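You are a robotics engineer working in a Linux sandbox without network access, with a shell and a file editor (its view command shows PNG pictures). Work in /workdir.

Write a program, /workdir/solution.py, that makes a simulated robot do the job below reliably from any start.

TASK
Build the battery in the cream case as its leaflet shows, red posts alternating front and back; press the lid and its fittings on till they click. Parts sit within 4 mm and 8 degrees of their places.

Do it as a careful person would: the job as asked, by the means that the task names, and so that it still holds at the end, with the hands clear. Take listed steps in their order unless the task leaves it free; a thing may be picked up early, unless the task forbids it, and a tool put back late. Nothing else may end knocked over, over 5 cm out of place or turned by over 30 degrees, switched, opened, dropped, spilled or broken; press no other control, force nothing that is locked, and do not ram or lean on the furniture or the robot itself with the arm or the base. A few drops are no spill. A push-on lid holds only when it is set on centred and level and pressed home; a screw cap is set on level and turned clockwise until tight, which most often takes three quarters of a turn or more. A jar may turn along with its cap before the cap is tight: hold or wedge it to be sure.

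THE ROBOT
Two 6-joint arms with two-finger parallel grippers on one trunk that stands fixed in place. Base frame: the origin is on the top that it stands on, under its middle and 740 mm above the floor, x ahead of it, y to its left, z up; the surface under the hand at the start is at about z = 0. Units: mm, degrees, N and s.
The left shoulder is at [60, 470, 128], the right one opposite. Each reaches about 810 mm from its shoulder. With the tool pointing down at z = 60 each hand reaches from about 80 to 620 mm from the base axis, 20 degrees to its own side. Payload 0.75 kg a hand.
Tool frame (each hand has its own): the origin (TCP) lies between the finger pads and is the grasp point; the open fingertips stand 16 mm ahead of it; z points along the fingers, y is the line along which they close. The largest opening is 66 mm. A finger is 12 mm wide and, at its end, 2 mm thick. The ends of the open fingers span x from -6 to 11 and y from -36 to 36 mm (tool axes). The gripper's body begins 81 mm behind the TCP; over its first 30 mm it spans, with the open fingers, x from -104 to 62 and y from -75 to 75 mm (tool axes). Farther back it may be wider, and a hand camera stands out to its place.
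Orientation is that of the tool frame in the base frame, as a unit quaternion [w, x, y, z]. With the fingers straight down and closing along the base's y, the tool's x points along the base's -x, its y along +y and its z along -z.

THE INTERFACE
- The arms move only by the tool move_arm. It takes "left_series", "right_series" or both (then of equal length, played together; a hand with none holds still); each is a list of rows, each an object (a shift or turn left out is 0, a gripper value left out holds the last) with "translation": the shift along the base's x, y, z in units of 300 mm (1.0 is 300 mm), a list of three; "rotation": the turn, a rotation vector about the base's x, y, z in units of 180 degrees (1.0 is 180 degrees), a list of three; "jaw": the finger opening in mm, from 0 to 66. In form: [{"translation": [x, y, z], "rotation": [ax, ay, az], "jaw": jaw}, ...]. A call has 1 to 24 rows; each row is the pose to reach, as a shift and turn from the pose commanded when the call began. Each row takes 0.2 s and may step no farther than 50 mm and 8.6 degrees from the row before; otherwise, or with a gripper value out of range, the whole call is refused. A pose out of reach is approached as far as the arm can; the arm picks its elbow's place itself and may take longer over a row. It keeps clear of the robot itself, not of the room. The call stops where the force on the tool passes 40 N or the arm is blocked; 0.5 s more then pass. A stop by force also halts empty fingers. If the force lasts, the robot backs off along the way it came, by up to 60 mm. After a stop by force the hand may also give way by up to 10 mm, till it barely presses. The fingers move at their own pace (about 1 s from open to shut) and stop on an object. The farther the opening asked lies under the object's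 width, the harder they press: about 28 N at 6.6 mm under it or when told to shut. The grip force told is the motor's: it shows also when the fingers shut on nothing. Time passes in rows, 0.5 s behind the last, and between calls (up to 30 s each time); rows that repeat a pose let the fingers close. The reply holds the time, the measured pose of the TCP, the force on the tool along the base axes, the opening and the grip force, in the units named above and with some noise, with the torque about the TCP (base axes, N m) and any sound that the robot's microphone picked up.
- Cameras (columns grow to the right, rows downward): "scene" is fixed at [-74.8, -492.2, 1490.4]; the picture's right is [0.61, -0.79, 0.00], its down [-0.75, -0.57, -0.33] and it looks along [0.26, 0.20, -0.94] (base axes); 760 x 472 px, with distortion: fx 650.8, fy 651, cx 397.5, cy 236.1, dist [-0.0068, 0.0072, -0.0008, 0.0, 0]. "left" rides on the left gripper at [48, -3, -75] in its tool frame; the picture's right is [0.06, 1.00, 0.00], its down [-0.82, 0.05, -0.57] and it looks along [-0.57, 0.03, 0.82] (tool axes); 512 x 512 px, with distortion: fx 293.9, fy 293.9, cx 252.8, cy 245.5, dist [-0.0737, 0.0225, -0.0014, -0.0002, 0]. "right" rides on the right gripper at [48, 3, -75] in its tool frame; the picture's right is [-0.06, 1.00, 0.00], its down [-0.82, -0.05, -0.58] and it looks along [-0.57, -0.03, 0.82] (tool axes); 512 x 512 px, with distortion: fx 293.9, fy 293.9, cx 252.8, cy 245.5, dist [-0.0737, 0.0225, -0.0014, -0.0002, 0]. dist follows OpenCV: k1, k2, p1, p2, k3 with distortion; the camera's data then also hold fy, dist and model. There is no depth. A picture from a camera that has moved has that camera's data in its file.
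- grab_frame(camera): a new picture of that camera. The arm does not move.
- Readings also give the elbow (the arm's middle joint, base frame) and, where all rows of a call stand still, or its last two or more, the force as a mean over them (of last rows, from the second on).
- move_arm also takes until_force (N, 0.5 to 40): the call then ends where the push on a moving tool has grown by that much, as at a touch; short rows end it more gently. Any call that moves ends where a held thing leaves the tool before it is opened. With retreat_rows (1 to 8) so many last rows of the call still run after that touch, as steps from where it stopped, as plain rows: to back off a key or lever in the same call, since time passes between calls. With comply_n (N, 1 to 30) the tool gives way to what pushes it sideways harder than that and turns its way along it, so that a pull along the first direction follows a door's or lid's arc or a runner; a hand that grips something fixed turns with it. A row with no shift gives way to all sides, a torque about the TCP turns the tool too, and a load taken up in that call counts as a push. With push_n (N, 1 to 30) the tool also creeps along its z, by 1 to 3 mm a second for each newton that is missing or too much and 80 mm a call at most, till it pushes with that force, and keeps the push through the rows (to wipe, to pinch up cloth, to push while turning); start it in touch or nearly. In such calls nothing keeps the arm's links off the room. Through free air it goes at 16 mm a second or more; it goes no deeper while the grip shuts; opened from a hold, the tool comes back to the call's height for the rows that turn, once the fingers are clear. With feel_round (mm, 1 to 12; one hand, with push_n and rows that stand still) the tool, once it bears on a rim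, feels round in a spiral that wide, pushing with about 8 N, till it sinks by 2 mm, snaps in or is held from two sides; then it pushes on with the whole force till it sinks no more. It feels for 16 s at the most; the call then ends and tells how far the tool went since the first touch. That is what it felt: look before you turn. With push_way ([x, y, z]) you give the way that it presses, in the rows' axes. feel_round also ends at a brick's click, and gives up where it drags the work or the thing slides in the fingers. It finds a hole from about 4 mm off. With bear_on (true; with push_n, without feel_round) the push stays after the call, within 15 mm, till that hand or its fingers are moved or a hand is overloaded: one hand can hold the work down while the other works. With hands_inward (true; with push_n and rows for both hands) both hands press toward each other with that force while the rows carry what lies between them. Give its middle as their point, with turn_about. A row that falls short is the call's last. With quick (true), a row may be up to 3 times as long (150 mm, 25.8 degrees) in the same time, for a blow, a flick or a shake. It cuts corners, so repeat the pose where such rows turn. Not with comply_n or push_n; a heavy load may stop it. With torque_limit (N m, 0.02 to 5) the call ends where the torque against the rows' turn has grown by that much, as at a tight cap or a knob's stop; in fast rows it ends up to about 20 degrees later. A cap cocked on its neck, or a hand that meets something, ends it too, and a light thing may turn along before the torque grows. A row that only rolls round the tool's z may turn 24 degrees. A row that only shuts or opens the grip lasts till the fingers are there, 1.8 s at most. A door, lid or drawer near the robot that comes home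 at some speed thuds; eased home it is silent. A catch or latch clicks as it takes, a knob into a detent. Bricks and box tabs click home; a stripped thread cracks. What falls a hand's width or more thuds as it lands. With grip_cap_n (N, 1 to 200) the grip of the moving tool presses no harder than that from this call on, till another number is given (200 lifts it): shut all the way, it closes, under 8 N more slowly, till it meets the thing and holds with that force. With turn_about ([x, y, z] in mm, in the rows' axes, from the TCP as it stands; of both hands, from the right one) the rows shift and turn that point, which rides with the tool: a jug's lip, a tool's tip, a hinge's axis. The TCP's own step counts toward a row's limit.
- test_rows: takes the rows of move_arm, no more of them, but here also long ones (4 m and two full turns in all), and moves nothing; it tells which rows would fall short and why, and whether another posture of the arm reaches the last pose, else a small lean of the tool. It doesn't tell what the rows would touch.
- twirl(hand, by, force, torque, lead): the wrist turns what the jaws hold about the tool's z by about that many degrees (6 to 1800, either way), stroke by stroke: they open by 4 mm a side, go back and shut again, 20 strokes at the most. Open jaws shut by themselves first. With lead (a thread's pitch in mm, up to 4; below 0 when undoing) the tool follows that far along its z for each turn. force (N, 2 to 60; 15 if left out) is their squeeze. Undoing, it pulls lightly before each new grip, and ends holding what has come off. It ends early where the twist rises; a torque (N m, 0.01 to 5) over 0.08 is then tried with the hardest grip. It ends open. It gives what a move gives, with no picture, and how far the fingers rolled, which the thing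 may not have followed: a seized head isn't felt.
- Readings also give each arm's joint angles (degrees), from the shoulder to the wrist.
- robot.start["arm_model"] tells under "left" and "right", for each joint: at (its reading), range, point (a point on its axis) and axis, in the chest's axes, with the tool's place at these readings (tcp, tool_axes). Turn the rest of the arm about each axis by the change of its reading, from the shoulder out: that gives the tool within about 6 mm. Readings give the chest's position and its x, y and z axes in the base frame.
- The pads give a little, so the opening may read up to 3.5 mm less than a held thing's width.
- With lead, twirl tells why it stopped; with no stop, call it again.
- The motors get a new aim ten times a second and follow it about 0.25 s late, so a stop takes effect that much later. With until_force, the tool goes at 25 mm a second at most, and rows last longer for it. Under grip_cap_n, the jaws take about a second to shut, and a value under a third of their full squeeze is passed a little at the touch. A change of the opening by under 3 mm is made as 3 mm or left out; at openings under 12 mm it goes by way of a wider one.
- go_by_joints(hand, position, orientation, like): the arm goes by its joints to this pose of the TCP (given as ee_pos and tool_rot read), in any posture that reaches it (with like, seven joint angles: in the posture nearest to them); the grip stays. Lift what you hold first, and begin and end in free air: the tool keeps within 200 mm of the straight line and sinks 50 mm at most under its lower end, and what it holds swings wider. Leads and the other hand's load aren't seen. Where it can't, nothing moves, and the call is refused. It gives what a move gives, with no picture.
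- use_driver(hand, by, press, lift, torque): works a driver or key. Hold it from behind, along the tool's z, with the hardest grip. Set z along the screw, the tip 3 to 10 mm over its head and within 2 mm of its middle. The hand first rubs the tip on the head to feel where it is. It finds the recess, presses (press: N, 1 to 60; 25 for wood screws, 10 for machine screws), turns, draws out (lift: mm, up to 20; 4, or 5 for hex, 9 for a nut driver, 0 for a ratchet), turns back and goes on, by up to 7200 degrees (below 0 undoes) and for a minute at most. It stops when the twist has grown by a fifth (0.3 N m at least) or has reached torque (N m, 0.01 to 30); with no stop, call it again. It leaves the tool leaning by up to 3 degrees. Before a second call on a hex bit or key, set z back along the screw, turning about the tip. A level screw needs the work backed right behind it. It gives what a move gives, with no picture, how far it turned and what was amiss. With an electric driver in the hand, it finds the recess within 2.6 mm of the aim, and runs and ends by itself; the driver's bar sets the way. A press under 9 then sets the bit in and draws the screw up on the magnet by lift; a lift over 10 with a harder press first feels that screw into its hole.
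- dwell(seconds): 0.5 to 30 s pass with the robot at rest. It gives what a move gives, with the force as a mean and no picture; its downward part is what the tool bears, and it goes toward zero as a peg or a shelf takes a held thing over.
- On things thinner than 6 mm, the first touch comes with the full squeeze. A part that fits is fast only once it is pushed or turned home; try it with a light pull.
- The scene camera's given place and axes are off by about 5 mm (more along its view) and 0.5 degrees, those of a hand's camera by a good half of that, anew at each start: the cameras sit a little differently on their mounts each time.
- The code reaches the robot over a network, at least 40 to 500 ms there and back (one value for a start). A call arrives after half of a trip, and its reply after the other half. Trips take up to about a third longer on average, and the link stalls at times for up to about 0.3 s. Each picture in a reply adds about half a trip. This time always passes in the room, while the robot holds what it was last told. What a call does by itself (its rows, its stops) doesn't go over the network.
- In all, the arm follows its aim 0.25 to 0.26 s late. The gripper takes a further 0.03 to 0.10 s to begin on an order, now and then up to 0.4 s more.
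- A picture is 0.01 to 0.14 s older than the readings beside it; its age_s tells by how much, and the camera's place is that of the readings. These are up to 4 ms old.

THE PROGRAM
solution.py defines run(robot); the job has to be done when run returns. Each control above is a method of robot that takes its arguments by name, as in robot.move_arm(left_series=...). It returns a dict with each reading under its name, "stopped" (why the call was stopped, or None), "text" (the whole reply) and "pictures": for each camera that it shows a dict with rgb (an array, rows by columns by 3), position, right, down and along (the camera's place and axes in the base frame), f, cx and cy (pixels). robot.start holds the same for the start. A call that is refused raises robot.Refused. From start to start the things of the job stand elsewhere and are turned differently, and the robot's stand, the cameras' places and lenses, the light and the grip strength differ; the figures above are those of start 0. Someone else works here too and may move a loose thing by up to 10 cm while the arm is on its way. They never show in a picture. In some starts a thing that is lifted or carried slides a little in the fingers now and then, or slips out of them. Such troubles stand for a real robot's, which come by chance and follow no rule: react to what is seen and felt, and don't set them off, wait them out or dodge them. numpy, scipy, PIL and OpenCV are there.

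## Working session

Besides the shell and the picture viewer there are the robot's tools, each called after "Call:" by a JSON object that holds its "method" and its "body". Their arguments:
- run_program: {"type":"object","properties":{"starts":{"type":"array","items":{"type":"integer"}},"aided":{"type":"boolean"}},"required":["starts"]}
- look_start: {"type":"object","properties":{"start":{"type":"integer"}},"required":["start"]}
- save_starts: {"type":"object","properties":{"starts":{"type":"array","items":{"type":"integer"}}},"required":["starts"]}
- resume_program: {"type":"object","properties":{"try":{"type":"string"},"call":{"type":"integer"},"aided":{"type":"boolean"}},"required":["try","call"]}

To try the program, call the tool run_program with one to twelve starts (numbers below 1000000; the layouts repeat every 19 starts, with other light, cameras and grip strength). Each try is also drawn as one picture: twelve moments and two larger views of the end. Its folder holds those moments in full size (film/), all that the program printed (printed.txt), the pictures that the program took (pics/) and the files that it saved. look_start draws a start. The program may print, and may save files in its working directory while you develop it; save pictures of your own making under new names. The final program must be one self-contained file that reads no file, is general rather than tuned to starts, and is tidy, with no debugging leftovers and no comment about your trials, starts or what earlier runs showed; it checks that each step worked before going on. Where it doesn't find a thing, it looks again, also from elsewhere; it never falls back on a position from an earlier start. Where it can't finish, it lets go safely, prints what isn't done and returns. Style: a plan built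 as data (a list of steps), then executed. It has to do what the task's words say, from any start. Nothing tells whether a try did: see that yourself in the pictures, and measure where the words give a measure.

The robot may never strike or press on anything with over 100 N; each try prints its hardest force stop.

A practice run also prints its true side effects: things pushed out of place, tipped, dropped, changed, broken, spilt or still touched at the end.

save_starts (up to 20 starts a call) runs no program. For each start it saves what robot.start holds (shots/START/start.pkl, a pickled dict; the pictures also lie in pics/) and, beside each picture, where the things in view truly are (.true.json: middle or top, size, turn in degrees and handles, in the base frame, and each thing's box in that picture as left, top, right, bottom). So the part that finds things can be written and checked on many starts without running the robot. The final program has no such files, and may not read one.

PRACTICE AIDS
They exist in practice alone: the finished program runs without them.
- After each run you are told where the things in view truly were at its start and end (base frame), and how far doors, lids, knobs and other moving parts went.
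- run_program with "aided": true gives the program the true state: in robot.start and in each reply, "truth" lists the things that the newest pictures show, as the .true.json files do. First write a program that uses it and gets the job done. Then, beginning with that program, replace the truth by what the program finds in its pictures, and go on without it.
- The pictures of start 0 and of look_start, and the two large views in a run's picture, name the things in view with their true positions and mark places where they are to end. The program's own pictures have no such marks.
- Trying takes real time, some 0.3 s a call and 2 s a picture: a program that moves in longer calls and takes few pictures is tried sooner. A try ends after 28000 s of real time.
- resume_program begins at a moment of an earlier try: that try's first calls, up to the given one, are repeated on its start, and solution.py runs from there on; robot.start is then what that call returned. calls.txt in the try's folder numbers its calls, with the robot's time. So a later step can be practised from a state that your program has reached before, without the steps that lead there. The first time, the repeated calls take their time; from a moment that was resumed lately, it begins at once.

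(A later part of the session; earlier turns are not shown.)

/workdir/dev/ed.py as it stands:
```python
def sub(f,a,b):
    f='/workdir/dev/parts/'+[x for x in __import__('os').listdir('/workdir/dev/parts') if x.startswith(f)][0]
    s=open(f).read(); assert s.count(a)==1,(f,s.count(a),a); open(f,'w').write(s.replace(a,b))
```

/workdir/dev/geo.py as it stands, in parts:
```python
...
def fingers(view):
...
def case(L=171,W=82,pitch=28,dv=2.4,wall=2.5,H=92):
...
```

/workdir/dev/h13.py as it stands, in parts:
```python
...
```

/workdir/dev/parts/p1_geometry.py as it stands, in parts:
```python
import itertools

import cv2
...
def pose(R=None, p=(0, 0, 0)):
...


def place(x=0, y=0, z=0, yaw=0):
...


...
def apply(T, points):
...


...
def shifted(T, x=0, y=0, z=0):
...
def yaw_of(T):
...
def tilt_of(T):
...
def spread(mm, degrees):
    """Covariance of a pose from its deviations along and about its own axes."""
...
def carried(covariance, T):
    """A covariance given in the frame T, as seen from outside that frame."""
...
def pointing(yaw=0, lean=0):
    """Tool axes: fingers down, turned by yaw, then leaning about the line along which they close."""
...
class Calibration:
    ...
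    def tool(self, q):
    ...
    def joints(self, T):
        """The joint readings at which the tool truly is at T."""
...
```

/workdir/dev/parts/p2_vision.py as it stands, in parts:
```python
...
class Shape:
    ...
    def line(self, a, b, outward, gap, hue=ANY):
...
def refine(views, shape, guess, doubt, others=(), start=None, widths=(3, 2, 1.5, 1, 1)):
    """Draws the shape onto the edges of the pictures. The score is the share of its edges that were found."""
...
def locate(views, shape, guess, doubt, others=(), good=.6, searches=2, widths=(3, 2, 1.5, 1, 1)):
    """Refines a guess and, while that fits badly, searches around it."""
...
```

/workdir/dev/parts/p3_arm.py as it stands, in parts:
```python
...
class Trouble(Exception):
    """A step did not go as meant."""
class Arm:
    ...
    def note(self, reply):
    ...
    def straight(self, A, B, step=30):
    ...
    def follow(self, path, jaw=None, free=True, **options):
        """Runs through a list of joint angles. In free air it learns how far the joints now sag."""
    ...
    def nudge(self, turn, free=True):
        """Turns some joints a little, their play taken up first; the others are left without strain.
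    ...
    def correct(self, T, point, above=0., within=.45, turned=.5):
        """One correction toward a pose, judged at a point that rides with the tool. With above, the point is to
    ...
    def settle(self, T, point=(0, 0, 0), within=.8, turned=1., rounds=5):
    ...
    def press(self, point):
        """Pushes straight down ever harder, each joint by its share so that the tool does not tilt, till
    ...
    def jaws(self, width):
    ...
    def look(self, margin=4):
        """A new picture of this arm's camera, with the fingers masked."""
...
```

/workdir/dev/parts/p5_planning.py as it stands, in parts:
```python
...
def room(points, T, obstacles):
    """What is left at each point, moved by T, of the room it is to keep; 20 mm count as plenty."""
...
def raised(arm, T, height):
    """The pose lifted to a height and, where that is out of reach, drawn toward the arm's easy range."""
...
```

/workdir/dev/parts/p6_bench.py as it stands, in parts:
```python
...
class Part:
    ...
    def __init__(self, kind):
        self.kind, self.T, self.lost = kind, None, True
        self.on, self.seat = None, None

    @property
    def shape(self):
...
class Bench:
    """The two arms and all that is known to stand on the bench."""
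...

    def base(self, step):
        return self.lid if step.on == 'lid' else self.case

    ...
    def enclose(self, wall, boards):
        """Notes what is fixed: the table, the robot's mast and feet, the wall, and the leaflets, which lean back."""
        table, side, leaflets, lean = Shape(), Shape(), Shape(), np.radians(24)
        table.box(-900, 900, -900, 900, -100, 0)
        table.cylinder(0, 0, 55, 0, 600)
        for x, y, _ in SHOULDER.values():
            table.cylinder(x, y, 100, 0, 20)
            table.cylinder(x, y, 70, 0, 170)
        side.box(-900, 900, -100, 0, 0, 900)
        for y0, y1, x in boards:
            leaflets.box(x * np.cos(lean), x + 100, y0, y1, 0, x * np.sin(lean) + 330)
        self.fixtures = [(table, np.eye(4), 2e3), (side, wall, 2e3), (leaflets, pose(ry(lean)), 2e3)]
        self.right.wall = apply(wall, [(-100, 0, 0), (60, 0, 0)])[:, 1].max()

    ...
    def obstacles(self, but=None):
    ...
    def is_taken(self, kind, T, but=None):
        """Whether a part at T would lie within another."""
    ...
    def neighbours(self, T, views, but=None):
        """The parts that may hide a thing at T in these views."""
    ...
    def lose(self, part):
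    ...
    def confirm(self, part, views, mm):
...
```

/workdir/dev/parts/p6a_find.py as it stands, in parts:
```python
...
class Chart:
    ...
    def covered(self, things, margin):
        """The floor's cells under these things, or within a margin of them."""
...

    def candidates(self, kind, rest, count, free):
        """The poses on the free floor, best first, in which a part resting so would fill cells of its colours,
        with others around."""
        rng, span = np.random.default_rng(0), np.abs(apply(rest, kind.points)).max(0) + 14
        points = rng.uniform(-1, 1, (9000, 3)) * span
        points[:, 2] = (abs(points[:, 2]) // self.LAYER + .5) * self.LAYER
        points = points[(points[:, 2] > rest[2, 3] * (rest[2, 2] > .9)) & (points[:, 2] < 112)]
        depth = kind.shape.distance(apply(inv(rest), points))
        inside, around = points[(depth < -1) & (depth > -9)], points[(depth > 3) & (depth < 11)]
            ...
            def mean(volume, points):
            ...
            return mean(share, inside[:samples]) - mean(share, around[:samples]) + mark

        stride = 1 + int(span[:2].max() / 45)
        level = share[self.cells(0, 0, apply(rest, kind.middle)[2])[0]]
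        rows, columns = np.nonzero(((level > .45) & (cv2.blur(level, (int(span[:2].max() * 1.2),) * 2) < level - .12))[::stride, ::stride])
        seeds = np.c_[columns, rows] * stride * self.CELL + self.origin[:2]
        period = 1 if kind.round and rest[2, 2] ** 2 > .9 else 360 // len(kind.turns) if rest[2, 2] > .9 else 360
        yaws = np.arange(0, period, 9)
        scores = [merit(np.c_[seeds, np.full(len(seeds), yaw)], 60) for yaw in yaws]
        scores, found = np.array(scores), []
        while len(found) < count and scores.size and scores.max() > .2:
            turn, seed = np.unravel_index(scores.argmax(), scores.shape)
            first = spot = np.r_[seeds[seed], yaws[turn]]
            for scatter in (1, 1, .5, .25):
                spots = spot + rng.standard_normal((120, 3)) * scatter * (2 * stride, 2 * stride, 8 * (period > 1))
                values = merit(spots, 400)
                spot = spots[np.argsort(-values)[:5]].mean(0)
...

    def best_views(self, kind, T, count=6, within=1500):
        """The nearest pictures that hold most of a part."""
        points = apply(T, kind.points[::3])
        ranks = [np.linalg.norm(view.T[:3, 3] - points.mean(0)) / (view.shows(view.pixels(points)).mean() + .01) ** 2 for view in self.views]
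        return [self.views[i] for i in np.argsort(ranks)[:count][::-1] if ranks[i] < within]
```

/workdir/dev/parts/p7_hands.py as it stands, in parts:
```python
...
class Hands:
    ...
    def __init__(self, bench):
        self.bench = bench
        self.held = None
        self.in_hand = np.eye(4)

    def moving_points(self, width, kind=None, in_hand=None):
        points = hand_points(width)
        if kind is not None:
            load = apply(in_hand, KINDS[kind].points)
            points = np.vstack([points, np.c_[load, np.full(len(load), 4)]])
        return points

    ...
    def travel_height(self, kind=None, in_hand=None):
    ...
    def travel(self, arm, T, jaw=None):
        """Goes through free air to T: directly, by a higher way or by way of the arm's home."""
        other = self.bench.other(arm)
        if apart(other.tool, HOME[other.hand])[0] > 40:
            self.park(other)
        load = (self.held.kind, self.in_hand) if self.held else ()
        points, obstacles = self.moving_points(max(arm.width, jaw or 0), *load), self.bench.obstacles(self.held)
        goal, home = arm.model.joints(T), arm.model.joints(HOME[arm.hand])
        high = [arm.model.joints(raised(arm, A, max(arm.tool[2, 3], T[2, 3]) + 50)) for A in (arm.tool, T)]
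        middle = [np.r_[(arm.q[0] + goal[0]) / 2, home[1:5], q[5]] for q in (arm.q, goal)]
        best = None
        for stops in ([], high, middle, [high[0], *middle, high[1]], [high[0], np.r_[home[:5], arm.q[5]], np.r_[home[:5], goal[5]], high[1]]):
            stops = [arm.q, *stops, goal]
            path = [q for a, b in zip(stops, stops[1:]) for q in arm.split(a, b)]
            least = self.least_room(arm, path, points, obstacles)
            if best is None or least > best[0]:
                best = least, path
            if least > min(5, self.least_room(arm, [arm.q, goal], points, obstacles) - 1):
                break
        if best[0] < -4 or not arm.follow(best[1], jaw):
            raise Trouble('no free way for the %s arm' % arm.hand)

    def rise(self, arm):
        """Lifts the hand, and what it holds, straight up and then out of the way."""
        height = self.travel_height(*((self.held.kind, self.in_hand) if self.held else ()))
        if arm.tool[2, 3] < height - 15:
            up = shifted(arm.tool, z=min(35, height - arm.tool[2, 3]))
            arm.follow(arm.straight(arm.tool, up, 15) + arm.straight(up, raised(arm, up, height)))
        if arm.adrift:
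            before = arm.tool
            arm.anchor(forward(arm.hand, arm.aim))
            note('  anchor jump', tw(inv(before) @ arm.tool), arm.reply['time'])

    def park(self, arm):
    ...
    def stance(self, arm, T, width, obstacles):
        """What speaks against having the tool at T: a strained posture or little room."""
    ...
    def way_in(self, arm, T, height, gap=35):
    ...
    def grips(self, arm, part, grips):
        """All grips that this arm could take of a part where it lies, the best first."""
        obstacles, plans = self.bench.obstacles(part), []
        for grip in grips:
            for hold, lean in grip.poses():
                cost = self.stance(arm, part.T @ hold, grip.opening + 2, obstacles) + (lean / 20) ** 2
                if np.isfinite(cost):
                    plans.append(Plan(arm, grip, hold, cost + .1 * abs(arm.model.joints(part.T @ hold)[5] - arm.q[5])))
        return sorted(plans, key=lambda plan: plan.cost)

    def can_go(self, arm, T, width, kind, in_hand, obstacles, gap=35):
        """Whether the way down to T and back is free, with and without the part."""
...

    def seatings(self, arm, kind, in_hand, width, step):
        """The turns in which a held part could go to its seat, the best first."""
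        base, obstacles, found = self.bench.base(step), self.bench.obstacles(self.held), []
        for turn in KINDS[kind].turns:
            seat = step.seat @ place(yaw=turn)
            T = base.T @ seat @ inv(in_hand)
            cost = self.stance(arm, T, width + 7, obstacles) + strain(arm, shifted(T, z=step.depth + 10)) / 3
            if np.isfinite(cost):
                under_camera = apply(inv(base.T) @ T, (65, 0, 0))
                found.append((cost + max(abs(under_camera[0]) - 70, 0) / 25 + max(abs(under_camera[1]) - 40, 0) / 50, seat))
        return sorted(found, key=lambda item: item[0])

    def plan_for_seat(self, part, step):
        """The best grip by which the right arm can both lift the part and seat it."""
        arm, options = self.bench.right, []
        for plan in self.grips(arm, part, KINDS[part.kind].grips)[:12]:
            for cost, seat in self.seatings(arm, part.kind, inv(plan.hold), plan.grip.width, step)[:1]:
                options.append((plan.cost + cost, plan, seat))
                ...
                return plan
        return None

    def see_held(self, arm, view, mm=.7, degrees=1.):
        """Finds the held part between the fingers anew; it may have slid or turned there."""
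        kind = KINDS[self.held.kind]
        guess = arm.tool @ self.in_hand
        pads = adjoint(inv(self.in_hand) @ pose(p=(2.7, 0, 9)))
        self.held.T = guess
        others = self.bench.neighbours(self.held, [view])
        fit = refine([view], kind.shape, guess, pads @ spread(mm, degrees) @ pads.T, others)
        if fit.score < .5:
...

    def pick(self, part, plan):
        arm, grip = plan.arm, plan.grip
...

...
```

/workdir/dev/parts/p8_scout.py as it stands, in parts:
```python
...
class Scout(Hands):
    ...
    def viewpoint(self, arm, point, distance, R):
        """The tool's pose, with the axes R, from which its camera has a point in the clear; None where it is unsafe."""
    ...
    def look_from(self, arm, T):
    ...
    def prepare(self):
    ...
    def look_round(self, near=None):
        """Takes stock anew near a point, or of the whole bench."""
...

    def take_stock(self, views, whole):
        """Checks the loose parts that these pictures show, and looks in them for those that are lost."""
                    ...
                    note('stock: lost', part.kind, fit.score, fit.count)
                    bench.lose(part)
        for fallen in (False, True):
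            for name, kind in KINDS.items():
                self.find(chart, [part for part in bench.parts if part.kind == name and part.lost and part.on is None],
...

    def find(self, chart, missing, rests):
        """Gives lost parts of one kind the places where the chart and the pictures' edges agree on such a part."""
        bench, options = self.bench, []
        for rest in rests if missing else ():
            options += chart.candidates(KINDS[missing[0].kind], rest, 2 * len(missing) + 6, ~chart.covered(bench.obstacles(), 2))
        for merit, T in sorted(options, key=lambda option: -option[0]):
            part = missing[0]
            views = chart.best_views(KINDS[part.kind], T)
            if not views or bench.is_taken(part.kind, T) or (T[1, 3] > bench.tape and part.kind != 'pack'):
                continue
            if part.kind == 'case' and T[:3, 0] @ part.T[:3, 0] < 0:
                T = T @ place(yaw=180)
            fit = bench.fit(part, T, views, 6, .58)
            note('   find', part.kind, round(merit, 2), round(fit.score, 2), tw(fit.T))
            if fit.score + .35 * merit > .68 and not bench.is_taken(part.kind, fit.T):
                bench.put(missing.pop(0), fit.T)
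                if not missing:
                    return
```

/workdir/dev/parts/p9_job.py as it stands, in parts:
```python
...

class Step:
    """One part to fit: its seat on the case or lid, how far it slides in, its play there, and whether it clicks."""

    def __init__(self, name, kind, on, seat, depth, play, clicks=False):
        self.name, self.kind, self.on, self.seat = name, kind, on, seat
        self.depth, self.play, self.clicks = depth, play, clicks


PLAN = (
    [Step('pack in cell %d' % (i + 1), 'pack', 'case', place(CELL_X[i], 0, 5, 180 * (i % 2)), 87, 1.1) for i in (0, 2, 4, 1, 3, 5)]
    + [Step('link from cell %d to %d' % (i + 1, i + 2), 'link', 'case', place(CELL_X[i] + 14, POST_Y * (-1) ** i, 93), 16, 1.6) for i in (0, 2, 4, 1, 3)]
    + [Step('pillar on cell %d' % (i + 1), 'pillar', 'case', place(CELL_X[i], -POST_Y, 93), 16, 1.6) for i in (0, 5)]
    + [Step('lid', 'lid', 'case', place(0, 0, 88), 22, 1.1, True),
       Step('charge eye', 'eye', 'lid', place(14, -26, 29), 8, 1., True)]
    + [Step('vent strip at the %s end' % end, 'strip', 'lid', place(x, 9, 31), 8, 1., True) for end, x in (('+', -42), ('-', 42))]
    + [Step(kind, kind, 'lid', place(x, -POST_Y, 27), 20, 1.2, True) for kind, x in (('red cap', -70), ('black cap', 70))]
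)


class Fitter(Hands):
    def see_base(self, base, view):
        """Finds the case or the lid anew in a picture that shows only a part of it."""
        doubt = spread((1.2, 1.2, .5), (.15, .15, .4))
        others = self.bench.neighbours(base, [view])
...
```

```bash
cd /workdir/dev; python - <<'E'
from ed import sub
sub('p6_','''        loose = part.kind == 'pack' or tilt_of(T) > 20
        rock, turn = (.7 * mm if loose else .5), min(1.5 * mm, 250 * mm / kind.span ** 1.2)
        world = carried(spread((mm, mm, mm if loose else .6), (rock, rock, turn)), pose(T[:3, :3].T, kind.middle))
''','''        height, rock = (mm, .7 * mm) if part.kind == 'pack' or tilt_of(T) > 20 else (.6, .5)
        world = carried(spread((mm, mm, height), (rock, rock, 1.5 * mm)), pose(T[:3, :3].T, kind.middle))
''')
sub('p6a','''                alike = (abs((yaws - yaw + 180) % 360 - 180) < 50) | (rest[2, 2] > .9)
''','''                alike = abs((yaws - yaw + period / 2) % period - period / 2) < (30 if count < 10 else 180)
''')
sub('p8','''        for fallen in (False, True):
            for name, kind in KINDS.items():
                self.find(chart, [part for part in bench.parts if part.kind == name and part.lost and part.on is None],
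                          kind.falls if fallen else [np.eye(4)])
''','''        for fallen in (False, True, False):
            for name, kind in KINDS.items():
                self.find(chart, [part for part in bench.parts if part.kind == name and part.lost and part.on is None],
                          kind.falls if fallen else [np.eye(4)])
''')
sub('p8','''if fit.score + .35 * merit > .68 and not''','''if fit.score * min(fit.count / 150, 1) + .35 * merit > .68 and not''')
sub('p8','''tw(fit.T))
            if fit.score''','''fit.count, tw(fit.T))
            if fit.score''')
E
python h13.py 0 1 3 4 5 > /tmp/o1 2>&1 & python h13.py 9 11 12 15 16 > /tmp/o2 2>&1; wait; cat /tmp/o1 /tmp/o2 | sed "s/('\(eye\|red cap\|black cap\)', [^)]*),\? \?//g"; python h13.py 4 >/dev/null; grep pillar /tmp/notes.txt
```

```text
_start0 t 10 lost [] unmatched [] wall -677 tape 154.0 boards 7
_start1 t 12 lost [] unmatched [] wall -583 tape 248.0 boards 5
_start3 t 11 lost [] unmatched [('strip', [357.0, -175.0, 9.0]), ] wall -587 tape 240.0 boards 9
_start4 t 19 lost ['pillar'] unmatched [] wall -588 tape 242.0 boards 6
_start5 t 11 lost [] unmatched [('strip', [260.0, -472.0, 10.0]), ] wall -585 tape 242.0 boards 5
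_start9 t 13 lost [] unmatched [] wall -579 tape 250.0 boards 7
start11 t 15 lost [] unmatched [] wall -584 tape 244.0 boards 4
start12 t 10 lost [] unmatched [] wall -586 tape 240.0 boards 6
start15 t 18 lost [] unmatched [('strip', [380.0, -213.0, 9.0]), ] wall -686 tape 146.0 boards 12
start16 t 13 lost [] unmatched [] wall -635 tape 192.0 boards 9
   find pillar 0.69 0.66 456 [ 185.61 -374.66   -0.29   -0.14   -0.08    0.  ]
   find pillar 0.49 0.74 22 [489.67 116.4   -0.    -0.03   0.06  -0.  ]
   find pillar 0.48 0 0 [491.44  99.66   0.     0.     0.     0.  ]
   find pillar 0.45 0.07 466 [ 626.56 -707.94   -0.02    0.02   -0.01   -0.  ]
   find pillar 0.43 0.12 460 [  93.2  -697.03    0.03    0.     -0.02   -0.  ]
   find pillar 0.41 0.22 400 [  34.71 -361.33   -0.04   -0.03    0.     -0.  ]
   find pillar 0.49 0.74 22 [489.67 116.4   -0.    -0.03   0.06  -0.  ]
   find pillar 0.45 0.07 466 [ 626.67 -708.19   -0.03    0.02   -0.02   -0.  ]
   find pillar 0.43 0.13 460 [  94.37 -696.5     0.03    0.     -0.03    0.  ]
   find pillar 0.42 0.18 352 [ 181.48 -389.85    0.17   -0.06   -0.04   -0.  ]
   find pillar 0.41 0.22 401 [  34.65 -361.31   -0.02   -0.03    0.01   -0.  ]
```

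```bash
cd /workdir/dev; python - <<'E'
from ed import sub
f='parts/p6a_find.py'; s=open(f).read()
a=s.index('        scores = [merit(np.c_[seeds'); b=s.index('    def best_views(')
s=s[:a]+'''        scores = np.array([merit(np.c_[seeds, np.full(len(seeds), yaw)], 60) for yaw in yaws])
        while True:
            scores[:, ~free[rows * stride, columns * stride]] = -1
            if not scores.size or scores.max() < .2:
                return
            turn, seed = np.unravel_index(scores.argmax(), scores.shape)
            first = spot = np.r_[seeds[seed], yaws[turn]]
            for scatter in (1, 1, .5, .25):
                spots = spot + rng.standard_normal((120, 3)) * scatter * (2 * stride, 2 * stride, 8 * (period > 1))
                values = merit(spots, 400)
                spot = spots[np.argsort(-values)[:5]].mean(0)
            yield values.max(), place(spot[0], spot[1], 0, spot[2]) @ rest
            for x, y, yaw in (first, spot):
                alike = abs((yaws - yaw + period / 2) % period - period / 2) < 30
                scores[np.ix_(alike, np.hypot(*(seeds - (x, y)).T) < .55 * span[:2].min())] = -1

'''+s[b:]
s=s.replace('def candidates(self, kind, rest, count, free)','def candidates(self, kind, rest, free)')
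open(f,'w').write(s)
f='parts/p8_scout.py'; s=open(f).read()
a=s.index('    def find(self')
s=s[:a]+'''    def find(self, chart, missing, rests):
        """Gives lost parts of one kind the places where the chart and the pictures' edges agree on such a part."""
        bench, kind = self.bench, KINDS[missing[0].kind]
        free = ~chart.covered(bench.obstacles(), 2) & (chart.floor[..., 1] < bench.tape + 150 * (kind is KINDS['pack']))
        options = heapq.merge(*(chart.candidates(kind, rest, free) for rest in rests), key=lambda option: -option[0])
        for merit, T in itertools.islice(options, 2 * len(missing) + 14):
            part, views = missing[0], chart.best_views(kind, T)
            if part.kind == 'case' and T[:3, 0] @ part.T[:3, 0] < 0:
                T = T @ place(yaw=180)
            if views and not bench.is_taken(part.kind, T):
                fit = bench.fit(part, T, views, 6, .58)
                note('   find', part.kind, round(merit, 2), round(fit.score, 2), fit.count, tw(fit.T))
                if fit.score * min(fit.count / 150, 1) + .35 * merit > .68 and not bench.is_taken(part.kind, fit.T):
                    bench.put(missing.pop(0), fit.T)
                    free &= ~chart.covered([part.solid], 2)
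                    if not missing:
                        return
'''
s=s.replace('''        for fallen in (False, True, False):
            for name, kind in KINDS.items():
                self.find(chart, [part for part in bench.parts if part.kind == name and part.lost and part.on is None],
                          kind.falls if fallen else [np.eye(4)])
''','''        for fallen in (False, True):
            for name, kind in KINDS.items():
                missing = [part for part in bench.parts if part.kind == name and part.lost and part.on is None]
                if missing:
                    self.find(chart, missing, kind.falls if fallen else [np.eye(4)])
''')
open(f,'w').write(s)
sub('p1','import itertools\n','import heapq\nimport itertools\n')
sub('p6_','side.box(-900, 900, -100, 0, 0, 900)','side.box(-900, 900, -300, 0, 0, 900)')
sub('p6_','x + 100, y0, y1, 0,','x + 200, y0, y1, 0,')
E
python h13.py 0 1 3 4 5 > /tmp/o1 2>&1 & python h13.py 9 11 12 15 16 > /tmp/o2 2>&1; wait; cat /tmp/o1 /tmp/o2 | sed "s/('\(eye\|red cap\|black cap\)', [^)]*),\? \?//g"; python h13.py 4 >/dev/null; grep pillar /tmp/notes.txt
```

```text
_start0 t 11 lost [] unmatched [] wall -677 tape 154.0 boards 7
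_start1 t 14 lost [] unmatched [] wall -583 tape 248.0 boards 5
_start3 t 12 lost [] unmatched [('strip', [357.0, -175.0, 9.0]), ] wall -587 tape 240.0 boards 9
_start4 t 16 lost [] unmatched [] wall -588 tape 242.0 boards 6
_start5 t 12 lost [] unmatched [('strip', [260.0, -472.0, 10.0]), ] wall -585 tape 242.0 boards 5
_start9 t 14 lost [] unmatched [] wall -579 tape 250.0 boards 7
start11 t 15 lost [] unmatched [] wall -584 tape 244.0 boards 4
start12 t 11 lost [] unmatched [] wall -586 tape 240.0 boards 6
start15 t 18 lost [] unmatched [('strip', [380.0, -213.0, 9.0]), ] wall -686 tape 146.0 boards 12
start16 t 12 lost [] unmatched [] wall -635 tape 192.0 boards 9
   find pillar 0.69 0.66 456 [ 185.61 -374.66   -0.29   -0.14   -0.08    0.  ]
   find pillar 0.49 0.74 22 [489.67 116.4   -0.    -0.03   0.06  -0.  ]
   find pillar 0.41 0.22 400 [  34.72 -361.31   -0.05   -0.03    0.01   -0.  ]
   find pillar 0.48 0 0 [491.47  99.71   0.     0.     0.     0.  ]
   find pillar 0.41 0.65 484 [ 116.15 -364.35    0.13   -0.11   -0.05    0.  ]
```

```bash
cd /workdir/dev; python - <<'E'
from ed import sub
sub('p8','''                fit = bench.fit(part, T, views, 6, .58)
''','''                bench.put(part, T)
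                fit = bench.fit(part, T, views, 6, .58)
                bench.lose(part)
''')
sub('p8','''            if part.kind == 'case' and T[:3, 0] @ part.T[:3, 0] < 0:
                T = T @ place(yaw=180)
''','''            if part.kind == 'case' and T[:3, 0] @ before[:3, 0] < 0:
                T = T @ place(yaw=180)
''')
sub('p8','''        bench, kind = self.bench, KINDS[missing[0].kind]
''','''        bench, kind, before = self.bench, KINDS[missing[0].kind], self.bench.case.T
''')
sub('p8','''            part, views = missing[0], chart.best_views(kind, T)
''','''            part, views, last = missing[0], chart.best_views(kind, T), missing[0].T
''')
sub('p8','''                bench.lose(part)
                note(''','''                bench.lose(part)
                part.T = last
                note(''')
sub('p8','''            if part.kind == 'case' and T[:3, 0] @ before[:3, 0] < 0:''','''            if part.kind == 'case' and T[:3, 0] @ last[:3, 0] < 0:''')
sub('p8','''        bench, kind, before = self.bench, KINDS[missing[0].kind], self.bench.case.T
''','''        bench, kind = self.bench, KINDS[missing[0].kind]
''')
sub('p6_','''        self.on, self.seat = None, None
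''','''        self.on, self.seat = None, None
        self.tried = []
''')
sub('p6_','''    def base(self, step):''','''    def loose(self, kind=None):
        return [part for part in self.parts if part.on is None and kind in (None, part.kind)]

    def base(self, step):''')
sub('p8','''[part for part in bench.parts if part.kind == name and part.lost and part.on is None]''','''[part for part in bench.loose(name) if part.lost]''')
sub('p8','''    def take_stock(self''','''    def find_lost(self):
        """Looks for what is lost: where it last was, then all over the bench."""
        for part in self.bench.loose():
            if part.lost and part.T is not None:
                self.look_round(part.T[:3, 3])
        for _ in range(2):
            if any(part.lost for part in self.bench.loose()):
                self.look_round()

    def take_stock(self''')

f='parts/p7_hands.py'; s=open(f).read()
a=s.index('    def pick(self')
s=s[:a]+'''    def landings(self, arm, part, in_hand, width, count=24):
        """Poses on bare mat, within the reach of this arm and the right one, in which the part could be set down."""
        kind, obstacles = KINDS[part.kind], self.bench.obstacles(part)
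        radius = np.hypot(*kind.points[:, :2].T).max()
        ring = np.array([(r * np.cos(a), r * np.sin(a), 10, 14) for r in (0, radius) for a in np.arange(0, 6.2, .4)])
        spots = self.bench.spots[(self.bench.spots[:, 2] > radius + 5) & (self.bench.spots[:, 1] < self.bench.tape), :2]
        awkward = np.max([abs(np.hypot(*(spots - SHOULDER[hand][:2]).T) - 350) for hand in (arm.hand, 'right')], 0)
        chosen, found = [], []
        for spot in spots[np.argsort(awkward)]:
            if len(chosen) < count and all(np.hypot(*(spot - other)) > 30 for other in chosen) and room(ring, place(*spot), obstacles).min() > 0:
                chosen.append(spot)
                poses = [place(*spot, 0, yaw) for yaw in range(0, 360, 30)]
                found += [(self.stance(arm, T @ inv(in_hand), width, obstacles), T) for T in poses]
        return sorted((item for item in found if np.isfinite(item[0])), key=lambda item: item[0])

    def plan_relay(self, part, step):
        """A grip by either arm and a landing, from where the right arm can take the part to its seat."""
        kind, origin, obstacles = KINDS[part.kind], part.T, self.bench.obstacles(part)
        plans = [plan for arm in (self.bench.right, self.bench.left) for plan in self.grips(arm, part, kind.grips + kind.spare_grips)]
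        for plan in sorted(plans, key=lambda plan: plan.cost)[:8]:
            def free(T):
                return self.can_go(plan.arm, T @ plan.hold, plan.grip.opening, part.kind, inv(plan.hold), obstacles)
            options = []
            for cost, T in self.landings(plan.arm, part, inv(plan.hold), plan.grip.opening + 2)[:60] if free(origin) else ():
                part.T = T
                options += [(cost + after.cost, T) for after in self.grips(self.bench.right, part, kind.grips)[:1]]
            for _, part.T in sorted(options, key=lambda item: item[0])[:8]:
                if free(part.T) and self.plan_for_seat(part, step):
                    landing, part.T = part.T, origin
                    return plan, landing
            part.T = origin
        return None

    def pick(self, part, plan):
        arm, grip = plan.arm, plan.grip
        part.tried.append(plan.hold)
        top, _, _ = self.way_in(arm, part.T @ plan.hold, self.travel_height())
        self.travel(arm, top, grip.opening)
        views = []
        for gap in (None, 38, 0):
            T = part.T @ plan.hold
            if gap == 0:
                arm.settle(shifted(T, z=grip.rise), (2.7, 0, 12), within=1.2, turned=1.5, rounds=3)
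            if gap is not None and not arm.line(shifted(T, z=gap + 1.5), 30 if gap else 12):
                raise Trouble('something is in the way of the fingers')
            if gap != 0:
                views.append(arm.look())
                self.bench.confirm(part, views, 2 if gap else 5)
        arm.settle(T, (2.7, 0, 12))
        self.bench.confirm(part, [arm.look()], 1.5)
        self.in_hand = inv(arm.tool) @ part.T
        width = arm.jaws(0)
        if not -4 < width - grip.width < 2.5:
            arm.jaws(grip.opening)
            raise Trouble('the fingers shut to %.0f mm on the %s' % (width, part.kind))
        self.held, self.plan, self.origin, arm.load = part, plan, part.T, KINDS[part.kind].load
        self.in_hand[1, 3] = inv(plan.hold)[1, 3]
        self.rise(arm)
        self.see_held(arm, arm.look(2), 1.2, 2.)

    def check_held(self):
        part, arm = self.held, self.plan.arm
        if arm.width < self.plan.grip.width - 6 or 'left the tool' in arm.reply['text']:
            part.T, part.lost, self.held, arm.load = arm.tool @ self.in_hand, True, None, 0.
            raise Trouble('the %s slipped out of the fingers' % part.kind)

    def release(self, arm, width):
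        self.held.T = arm.tool @ self.in_hand
        self.held, arm.load = None, 0.
        arm.jaws(width)
        self.rise(arm)

    def set_down(self, landing):
        arm, part = self.plan.arm, self.held
        self.travel(arm, self.way_in(arm, landing @ inv(self.in_hand), self.travel_height(part.kind, self.in_hand))[0])
        for gap in (15, -1.5):
            self.see_held(arm, arm.look(2))
            arm.line(shifted(landing @ inv(self.in_hand), z=gap), 25 if gap > 0 else 6, free=gap > 0)
        self.release(arm, self.plan.grip.opening)
        self.bench.confirm(part, [arm.look()], 3)

    def put_back(self):
        """Sets the held part down where it stood or, if that was no firm stand, on a bare spot."""
        arm, width = self.plan.arm, self.plan.grip.opening + 2
        self.rise(arm)
        if tilt_of(self.origin) < 3 and np.isfinite(self.stance(arm, self.origin @ inv(self.in_hand), width, self.bench.obstacles(self.held))):
            return self.set_down(self.origin)
        self.set_down((self.landings(arm, self.held, self.in_hand, width, 8) + [(0, self.origin)])[0][1])
'''
open(f,'w').write(s)
sub('p7','''        self.held = None
        self.in_hand = np.eye(4)
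''','''        self.held = self.plan = self.origin = self.in_hand = None
''')
sub('p7','''        if best[0] < -4 or not arm.follow(best[1], jaw):
            raise Trouble('no free way for the %s arm' % arm.hand)
''','''        arrived = best[0] > -4 and arm.follow(best[1], jaw)
        if load:
            self.check_held()
        if not arrived:
            note('  travel', best[0], arm.reply['text'][-300:])
            raise Trouble('no free way for the %s arm' % arm.hand)
''')
sub('p7','''        height = self.travel_height(*((self.held.kind, self.in_hand) if self.held else ()))
        if arm.tool[2, 3] < height - 15:
            up = shifted(arm.tool, z=min(35, height - arm.tool[2, 3]))
            arm.follow(arm.straight(arm.tool, up, 15) + arm.straight(up, raised(arm, up, height)))
        if arm.adrift:
''','''        load = self.load_of(arm)
        height = self.travel_height(*load)
        for _ in range(3):
            if arm.tool[2, 3] < height - 15:
                up = shifted(arm.tool, z=min(35, height - arm.tool[2, 3]))
                arm.follow(arm.straight(arm.tool, up, 15) + arm.straight(up, raised(arm, up, height)))
            if load:
                self.check_held()
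        if arm.tool[2, 3] < height - 30:
            raise Trouble('the %s hand is stuck' % arm.hand)
        if arm.adrift:
''')
sub('p7','''        load = (self.held.kind, self.in_hand) if self.held else ()
        points''','''        load = self.load_of(arm)
        points''')
sub('p7','''    def moving_points(self''','''    def load_of(self, arm):
        return (self.held.kind, self.in_hand) if self.held and self.plan.arm is arm else ()

    def moving_points(self''')
sub('p7','''        kind = KINDS[self.held.kind]
        guess = arm.tool @ self.in_hand
''','''        self.check_held()
        kind, guess = KINDS[self.held.kind], arm.tool @ self.in_hand
''')
sub('p7','''        self.held.T = guess
        others = self.bench.neighbours(self.held, [view])
''','''        others = self.bench.neighbours(guess, [view], self.held)
''')
sub('p7','''                cost = self.stance(arm, part.T @ hold, grip.opening + 2, obstacles) + (lean / 20) ** 2
''','''                cost = self.stance(arm, part.T @ hold, grip.opening + 2, obstacles) + (lean / 20) ** 2
                cost += sum(np.allclose(hold, tried) for tried in part.tried) / 2
''')
sub('p7','''    def seatings(self, arm, kind, in_hand, width, step):
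        """The turns in which a held part could go to its seat, the best first."""
        base, obstacles, found = self.bench.base(step), self.bench.obstacles(self.held), []
        for turn in KINDS[kind].turns:''','''    def seatings(self, arm, part, in_hand, width, step):
        """The turns in which a held part could go to its seat, the best first."""
        base, obstacles, found = self.bench.base(step), self.bench.obstacles(part), []
        for turn in KINDS[part.kind].turns:''')
sub('p7','self.seatings(arm, part.kind, inv(plan.hold)','self.seatings(arm, part, inv(plan.hold)')

f='parts/p9_job.py'; s=open(f).read()
a=s.index('class Fitter(')
s=s[:a]+'''class Fitter(Scout):
    """Carries out the steps of the plan."""

    def see_base(self, base, view):
        """Finds the case or the lid anew in a picture that shows only a part of it. True where it was found."""
        others = self.bench.neighbours(base.T, [view], base)
        fit = refine([view], base.shape, base.T, spread((1.2, 1.2, .5), (.15, .15, .4)), others)
        if fit.count > 25 and fit.score < .62:
            wider = locate([view], base.shape, base.T, spread((5, 5, .5), (.15, .15, 2.5)), others, good=.65)
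            fit = wider if wider.score > fit.score + .05 else fit
        note('  base %.2f %d' % (fit.score, fit.count), tw(inv(base.T) @ fit.T))
        if fit.count > 25 and fit.score > .45:
            self.bench.put(self.bench.case, fit.T @ inv(base.T) @ self.bench.case.T)
            return fit.count > 60
        return False

    def fetch(self, step):
        """Takes a part for this step into the right hand, if need be after moving it to a better spot."""
        for _ in range(3):
            parts = sorted((part for part in self.bench.loose(step.kind) if not part.lost),
                           key=lambda part: len(part.tried) + np.linalg.norm(part.middle - SHOULDER['right']) / 500)
            if not parts:
                raise Trouble('no %s is to be found' % step.kind)
            for part in parts:
                plan = self.plan_for_seat(part, step)
                if plan:
                    note('  direct', tw(part.T), round(plan.cost, 1), round(tilt_of(plan.hold)))
                    return self.pick(part, plan)
            for part in parts:
                relay = self.plan_relay(part, step)
                if relay:
                    note('  relay', tw(part.T), relay[0].arm.hand, relay[0].grip.width, round(tilt_of(relay[0].hold)), tw(relay[1]))
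                    self.pick(part, relay[0])
                    self.set_down(relay[1])
                    break
            else:
                break
        raise Trouble('no %s can be gripped where it lies' % step.kind)

    def bring(self, arm, step):
        """Carries the held part over its seat; where it hides all of what it goes on, looks at that from beside it."""
        base, part = self.bench.base(step), self.held
        seatings = self.seatings(arm, part, self.in_hand, arm.width, step)
        if not seatings:
            raise Trouble('the %s cannot be seated as it is held' % part.kind)
        seat = seatings[0][1]

        def above(aside=0):
            T = shifted(base.T @ place(y=aside) @ seat @ inv(self.in_hand), z=step.depth + 25)
            return raised(arm, T, self.travel_height(part.kind, self.in_hand))
        beside = [aside for aside in (115, -115) if np.isfinite(self.stance(arm, above(aside), arm.width, self.bench.obstacles(part)))]
        for aside in beside + [0] if step.kind == 'lid' else [0] + beside:
            self.travel(arm, above(aside))
            view = arm.look(2)
            self.see_held(arm, view)
            if self.see_base(base, view):
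                if aside:
                    self.travel(arm, above())
                return seat
        self.bench.lose(self.bench.case)
        raise Trouble('the case is not where it was')

    def height(self, arm, step, seat):
        """How far the held part is above its seat."""
        return (inv(self.bench.base(step).T @ seat) @ arm.tool @ self.in_hand)[2, 3]

    def enter(self, arm, step, seat):
        """Lines the held part up just above its seat and lets it in; where it lands on a rim, tries again."""
        base, gap = self.bench.base(step), 4.5
        arm.line(shifted(base.T @ seat @ inv(self.in_hand), z=step.depth + 8), 15)
        for attempt in range(14):
            view = arm.look(2)
            f1 = self.see_held(arm, view)
            self.see_base(base, view)
            mouth, foot = base.T @ shifted(seat, z=step.depth), self.in_hand[:3, 3]
            note('  see %.2f' % f1.score, tw(inv(mouth) @ self.held.T))
            within = step.play * (.5 if attempt % 10 < 5 else .7)
            if arm.correct(mouth @ inv(self.in_hand), foot, gap, within, .45 if step.kind in ('pack', 'lid') else 1.):
                shoulder = np.eye(6)[1] / arm.radius(foot)
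                for push in (6.5 + self.height(arm, step, seat) - step.depth, 4):
                    arm.nudge(shoulder * push, free=False)
                    note('  sunk %.1f' % (step.depth - self.height(arm, step, seat)), arm.reply['right_wrist_force'])
                    if step.depth - self.height(arm, step, seat) > min(3.5, step.depth / 6):
                        return
                for _ in range(4):
                    low = step.depth + gap - self.height(arm, step, seat)
                    if low > 1:
                        arm.nudge(-shoulder * (low + 1), free=False)
        raise Trouble('the %s does not go in' % step.kind)

    def lower(self, arm, step, seat):
        """Lets the part down into its seat. True where it got there, or as near as it does before it clicks."""
        base = self.bench.base(step)
        for _ in range(2):
            arm.line(shifted(base.T @ seat @ inv(self.in_hand), z=-2), 12, free=False)
            f1 = self.see_held(arm, arm.look(2), 1.5, 1.5)
            note('  lowered %.2f' % f1.score, tw(inv(base.T @ seat) @ self.held.T), arm.reply['right_wrist_force'], arm.reply['stopped'])
            if self.height(arm, step, seat) < step.rests + 2.2:
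                return True
        return False

    def press_with_fingertips(self, arm, part, step):
        """Presses a fitting home from above with the shut fingers. True at a click."""
        obstacles, tips = self.bench.obstacles(part), np.array([2.7, 0, 16])
        for spot in step.press_at:
            point = apply(part.T, spot)
            tools = [pose(R, point - R @ tips) for R in (pointing(yaw_of(part.T) + yaw, lean) for yaw in range(0, 360, 90) for lean in (0, 12, -12))]
            T = min(tools, key=lambda T: self.stance(arm, T, 0, obstacles) + (tilt_of(T) - 180) ** 2 / 400 + .1 * abs(arm.model.joints(T)[5] - arm.q[5]))
            self.travel(arm, raised(arm, T, self.travel_height()), 0)
            arm.line(shifted(T, z=step.rests + 6), 15)
            arm.settle(shifted(T, z=step.rests + 6), tips)
            arm.line(shifted(T, z=step.rests - 1), 6, free=False)
            clicked = arm.press(tips)
            self.rise(arm)
            if clicked:
                return True
        return False

    def inspect(self, arm, part, step):
        """Looks, from here and then from elsewhere, whether the part sits in its seat, and where the case has got to."""
        bench, views = self.bench, []
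        point = apply(part.T, KINDS[part.kind].middle * 2)
        tools = [self.viewpoint(arm, point, 215, pointing(yaw, lean)) for yaw in range(-180, 180, 30) for lean in (-15, 0, 15)]
        tools = sorted((T for T in tools if T is not None), key=lambda T: abs(arm.model.joints(T) - arm.q).max())
        for T in tools[:1] + tools[5::6][:2]:
            views.append(self.look_from(arm, T))
            found = self.see_base(bench.lid if bench.lid.on else bench.case, views[-1])
            fit = locate(views, part.shape, part.T, spread((1.2, 1.2, 2), (.7, .7, .01 if KINDS[part.kind].round else 1.5)),
                         bench.neighbours(part.T, views, part), good=.5, searches=1)
            note('  inspect %.2f %d' % (fit.score, fit.count), tw(inv(part.T) @ fit.T))
            if found and fit.score > .42 and np.linalg.norm(apply(fit.T, KINDS[part.kind].middle * 2) - apply(part.T, KINDS[part.kind].middle * 2)) < 3.5:
                return True
        return False

    def fit(self, step):
        arm, base = self.bench.right, self.bench.base(step)
        self.fetch(step)
        part, seat = self.held, self.bring(arm, step)
        for _ in range(3):
            self.enter(arm, step, seat)
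            if self.lower(arm, step, seat):
                break
        else:
            raise Trouble('the %s jams' % step.kind)
        home = not step.press_at or arm.clicked or arm.press(self.in_hand[:3, 3])
        self.release(arm, arm.width + 9)
        part.on, part.seat = base, seat
        self.bench.put(base, base.T)
        home = home or (self.inspect(arm, part, step) or True) and self.press_with_fingertips(arm, part, step)
        if not (self.inspect(arm, part, step) and home):
            part.on = None
            raise Trouble('the %s does not sit home' % step.kind)

    def recover(self):
        """Frees the hands and finds what has gone astray."""
        if self.held:
            self.put_back()
        for arm in (self.bench.right, self.bench.left):
            self.rise(arm)
        self.find_lost()

    def carry_out(self, step):
        for attempt in range(6):
            try:
                if attempt:
                    self.recover()
                return self.fit(step)
            except (Trouble, self.bench.right.robot.Refused) as error:
                trouble = error
                note('TROUBLE', step.name, error, self.bench.right.reply['time'])
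        raise Trouble(trouble)

    def clear_hands(self):
        for action in [self.put_back] * bool(self.held) + [lambda: self.park(self.bench.right), lambda: self.park(self.bench.left)]:
            try:
                action()
            except (Trouble, self.bench.right.robot.Refused) as error:
                print('While clearing the hands:', error)


def run(robot):
    fitter, steps = Fitter(Bench(robot, [step.kind for step in PLAN])), list(PLAN)
    try:
        fitter.prepare()
        fitter.find_lost()
        while steps:
            fitter.carry_out(steps[0])
            steps.pop(0)
    except (Trouble, robot.Refused) as error:
        print('Stopped: %s. Not done: %s.' % (error, ', '.join(step.name for step in steps)))
    fitter.clear_hands()
    if not steps:
        print('The battery is built.')
'''
a=s.index('class Step:'); b=s.index('class Fitter(')
s=s[:a]+'''class Step:
    """One part to fit: its seat on the case or lid, how far it slides in and its play there. One that clicks
    rests a little above its seat before, and has spots on its top where it may be pressed."""

    def __init__(self, name, kind, on, seat, depth, play, rests=0., press_at=()):
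        self.name, self.kind, self.on, self.seat = name, kind, on, seat
        self.depth, self.play, self.rests, self.press_at = depth, play, rests, press_at


PLAN = (
    [Step('pack in cell %d' % (i + 1), 'pack', 'case', place(CELL_X[i], 0, 5, 180 * (i % 2)), 87, 1.1) for i in (0, 2, 4, 1, 3, 5)]
    + [Step('link from cell %d to %d' % (i + 1, i + 2), 'link', 'case', place(CELL_X[i] + 14, POST_Y * (-1) ** i, 93), 16, 1.6)
       for i in (0, 2, 4, 1, 3)]
    + [Step('pillar on cell %d' % (i + 1), 'pillar', 'case', place(CELL_X[i], -POST_Y, 93), 16, 1.6) for i in (0, 5)]
    + [Step('lid', 'lid', 'case', place(0, 0, 88), 22, 1.1, 3.4, [(x, 5, 39) for x in (0, -56, 56)]),
       Step('charge eye', 'eye', 'lid', place(14, -26, 29), 8, 1., 3, [(0, 0, 20)])]
    + [Step('vent strip at the %s end' % end, 'strip', 'lid', place(x, 9, 31), 8, 1., 1.5, [(x, 0, 20) for x in (0, -26, 26)])
       for end, x in (('+', -42), ('-', 42))]
    + [Step(kind, kind, 'lid', place(x, -POST_Y, 27), 20, 1.2, 3, [(0, 0, 23)]) for kind, x in (('red cap', -70), ('black cap', 70))]
)


'''+s[b:]
open(f,'w').write(s)
E
grep -n -i -E "eye|cap|strip|lid|at \[|sunk|press|down|push" ../runs/015_start14/notes.txt | cut -c1-210 | head -90
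```

```text
1:== vent strip at the + end 191.8 2
3:confirm strip 0.81 119 [ 1.06  0.49 -0.13 -0.02  0.04 -0.36]
4:confirm strip 0.81 237 [ 0.03 -0.07 -0.71 -0.14  0.01  0.04]
5:confirm strip 0.6 115 [ 0.21 -3.62 -0.44 -0.11 -0.15  0.  ]
12:  sunk 0.9 [-2.4, -6.4, 6.9]
13:  sunk 7.6 [-3.6, -7.0, 1.4]
14:   down z 145.8 F [6.0, 10.8, 3.1] w 16.8 []
15:   at [ 0.31  0.05  0.37 -0.22  0.11  0.04]
16:   press 11 [-1.3, -4.3, 5.6] [-2.38 -1.48  0.04  0.21 -1.05 -0.27] False
17:   press 18 [3.2, 5.4, 20.7] [-0.39  0.08  1.32 -0.09 -0.08  0.08] False
18:   press 24 [-1.8, -3.8, 23.6] [ 0.28 -0.22  0.79  0.01  0.16  0.16] True
20:   at [ 3.26 -1.66 -1.56 -0.35 -0.85  0.09]
22:== charge eye 231.0 46
24:confirm eye 0.57 45 [ 0.24  0.18  0.    0.   -0.03 -0.  ]
25:confirm eye 0.6 98 [ 0.4  -0.09  0.03  0.01 -0.03  0.  ]
26:confirm eye 0.51 56 [-0.12  0.18 -0.03 -0.05  0.04  0.  ]
32:  sunk 1.5 [-2.4, -5.9, 8.0]
33:   down z 147.6 F [0.6, -1.2, 9.5] w 15.5 []
34:   at [ 0.12 -0.62  5.73 -0.69 -0.32  0.05]
35:   press 11 [0.9, 2.2, 14.3] [0.23 0.49 1.09 0.24 0.11 0.32] False
36:   press 18 [-0.6, -1.5, 17.9] [ 0.09  0.1   0.71  0.11 -0.01 -0.01] False
37:   press 24 [-0.5, -2.2, 21.6] [-0.02 -0.19  0.59 -0.11  0.01  0.11] False
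38:   press 29 [0.8, 4.7, 28.4] [-0.01  0.06  3.89 -0.35 -0.11 -0.14] True
40:   at [-0.39 -0.32 -0.36 -0.59 -0.27 -0.24]
42:== red cap 265.3 82
44:confirm red cap 0.62 63 [-0.18  0.6  -0.04 -0.03 -0.02 -0.  ]
45:confirm red cap 0.57 131 [ 0.6  -0.76 -0.35  0.08 -0.05  0.  ]
46:confirm red cap 0.58 72 [-0.    0.27 -0.67  0.11  0.07 -0.  ]
50:  sunk 1.7 [-0.4, 0.8, 2.7]
51:  sunk 6.8 [-2.7, -4.6, -0.6]
52:   down z 141.5 F [4.9, 11.7, 1.8] w 22.4 []
53:   at [ 0.21  0.71 -0.84 -0.03  0.13  0.16]
54:   press 11 [0.9, 2.0, 5.6] [ 0.34 -5.01  0.28  1.51  0.54 -0.02] False
55:   press 18 [-4.3, -10.6, 14.6] [-0.26  0.13  1.76 -0.11  0.12  0.21] True
57:   at [ 5.32  3.03 -2.66  0.11 -1.43 -0.1 ]
```

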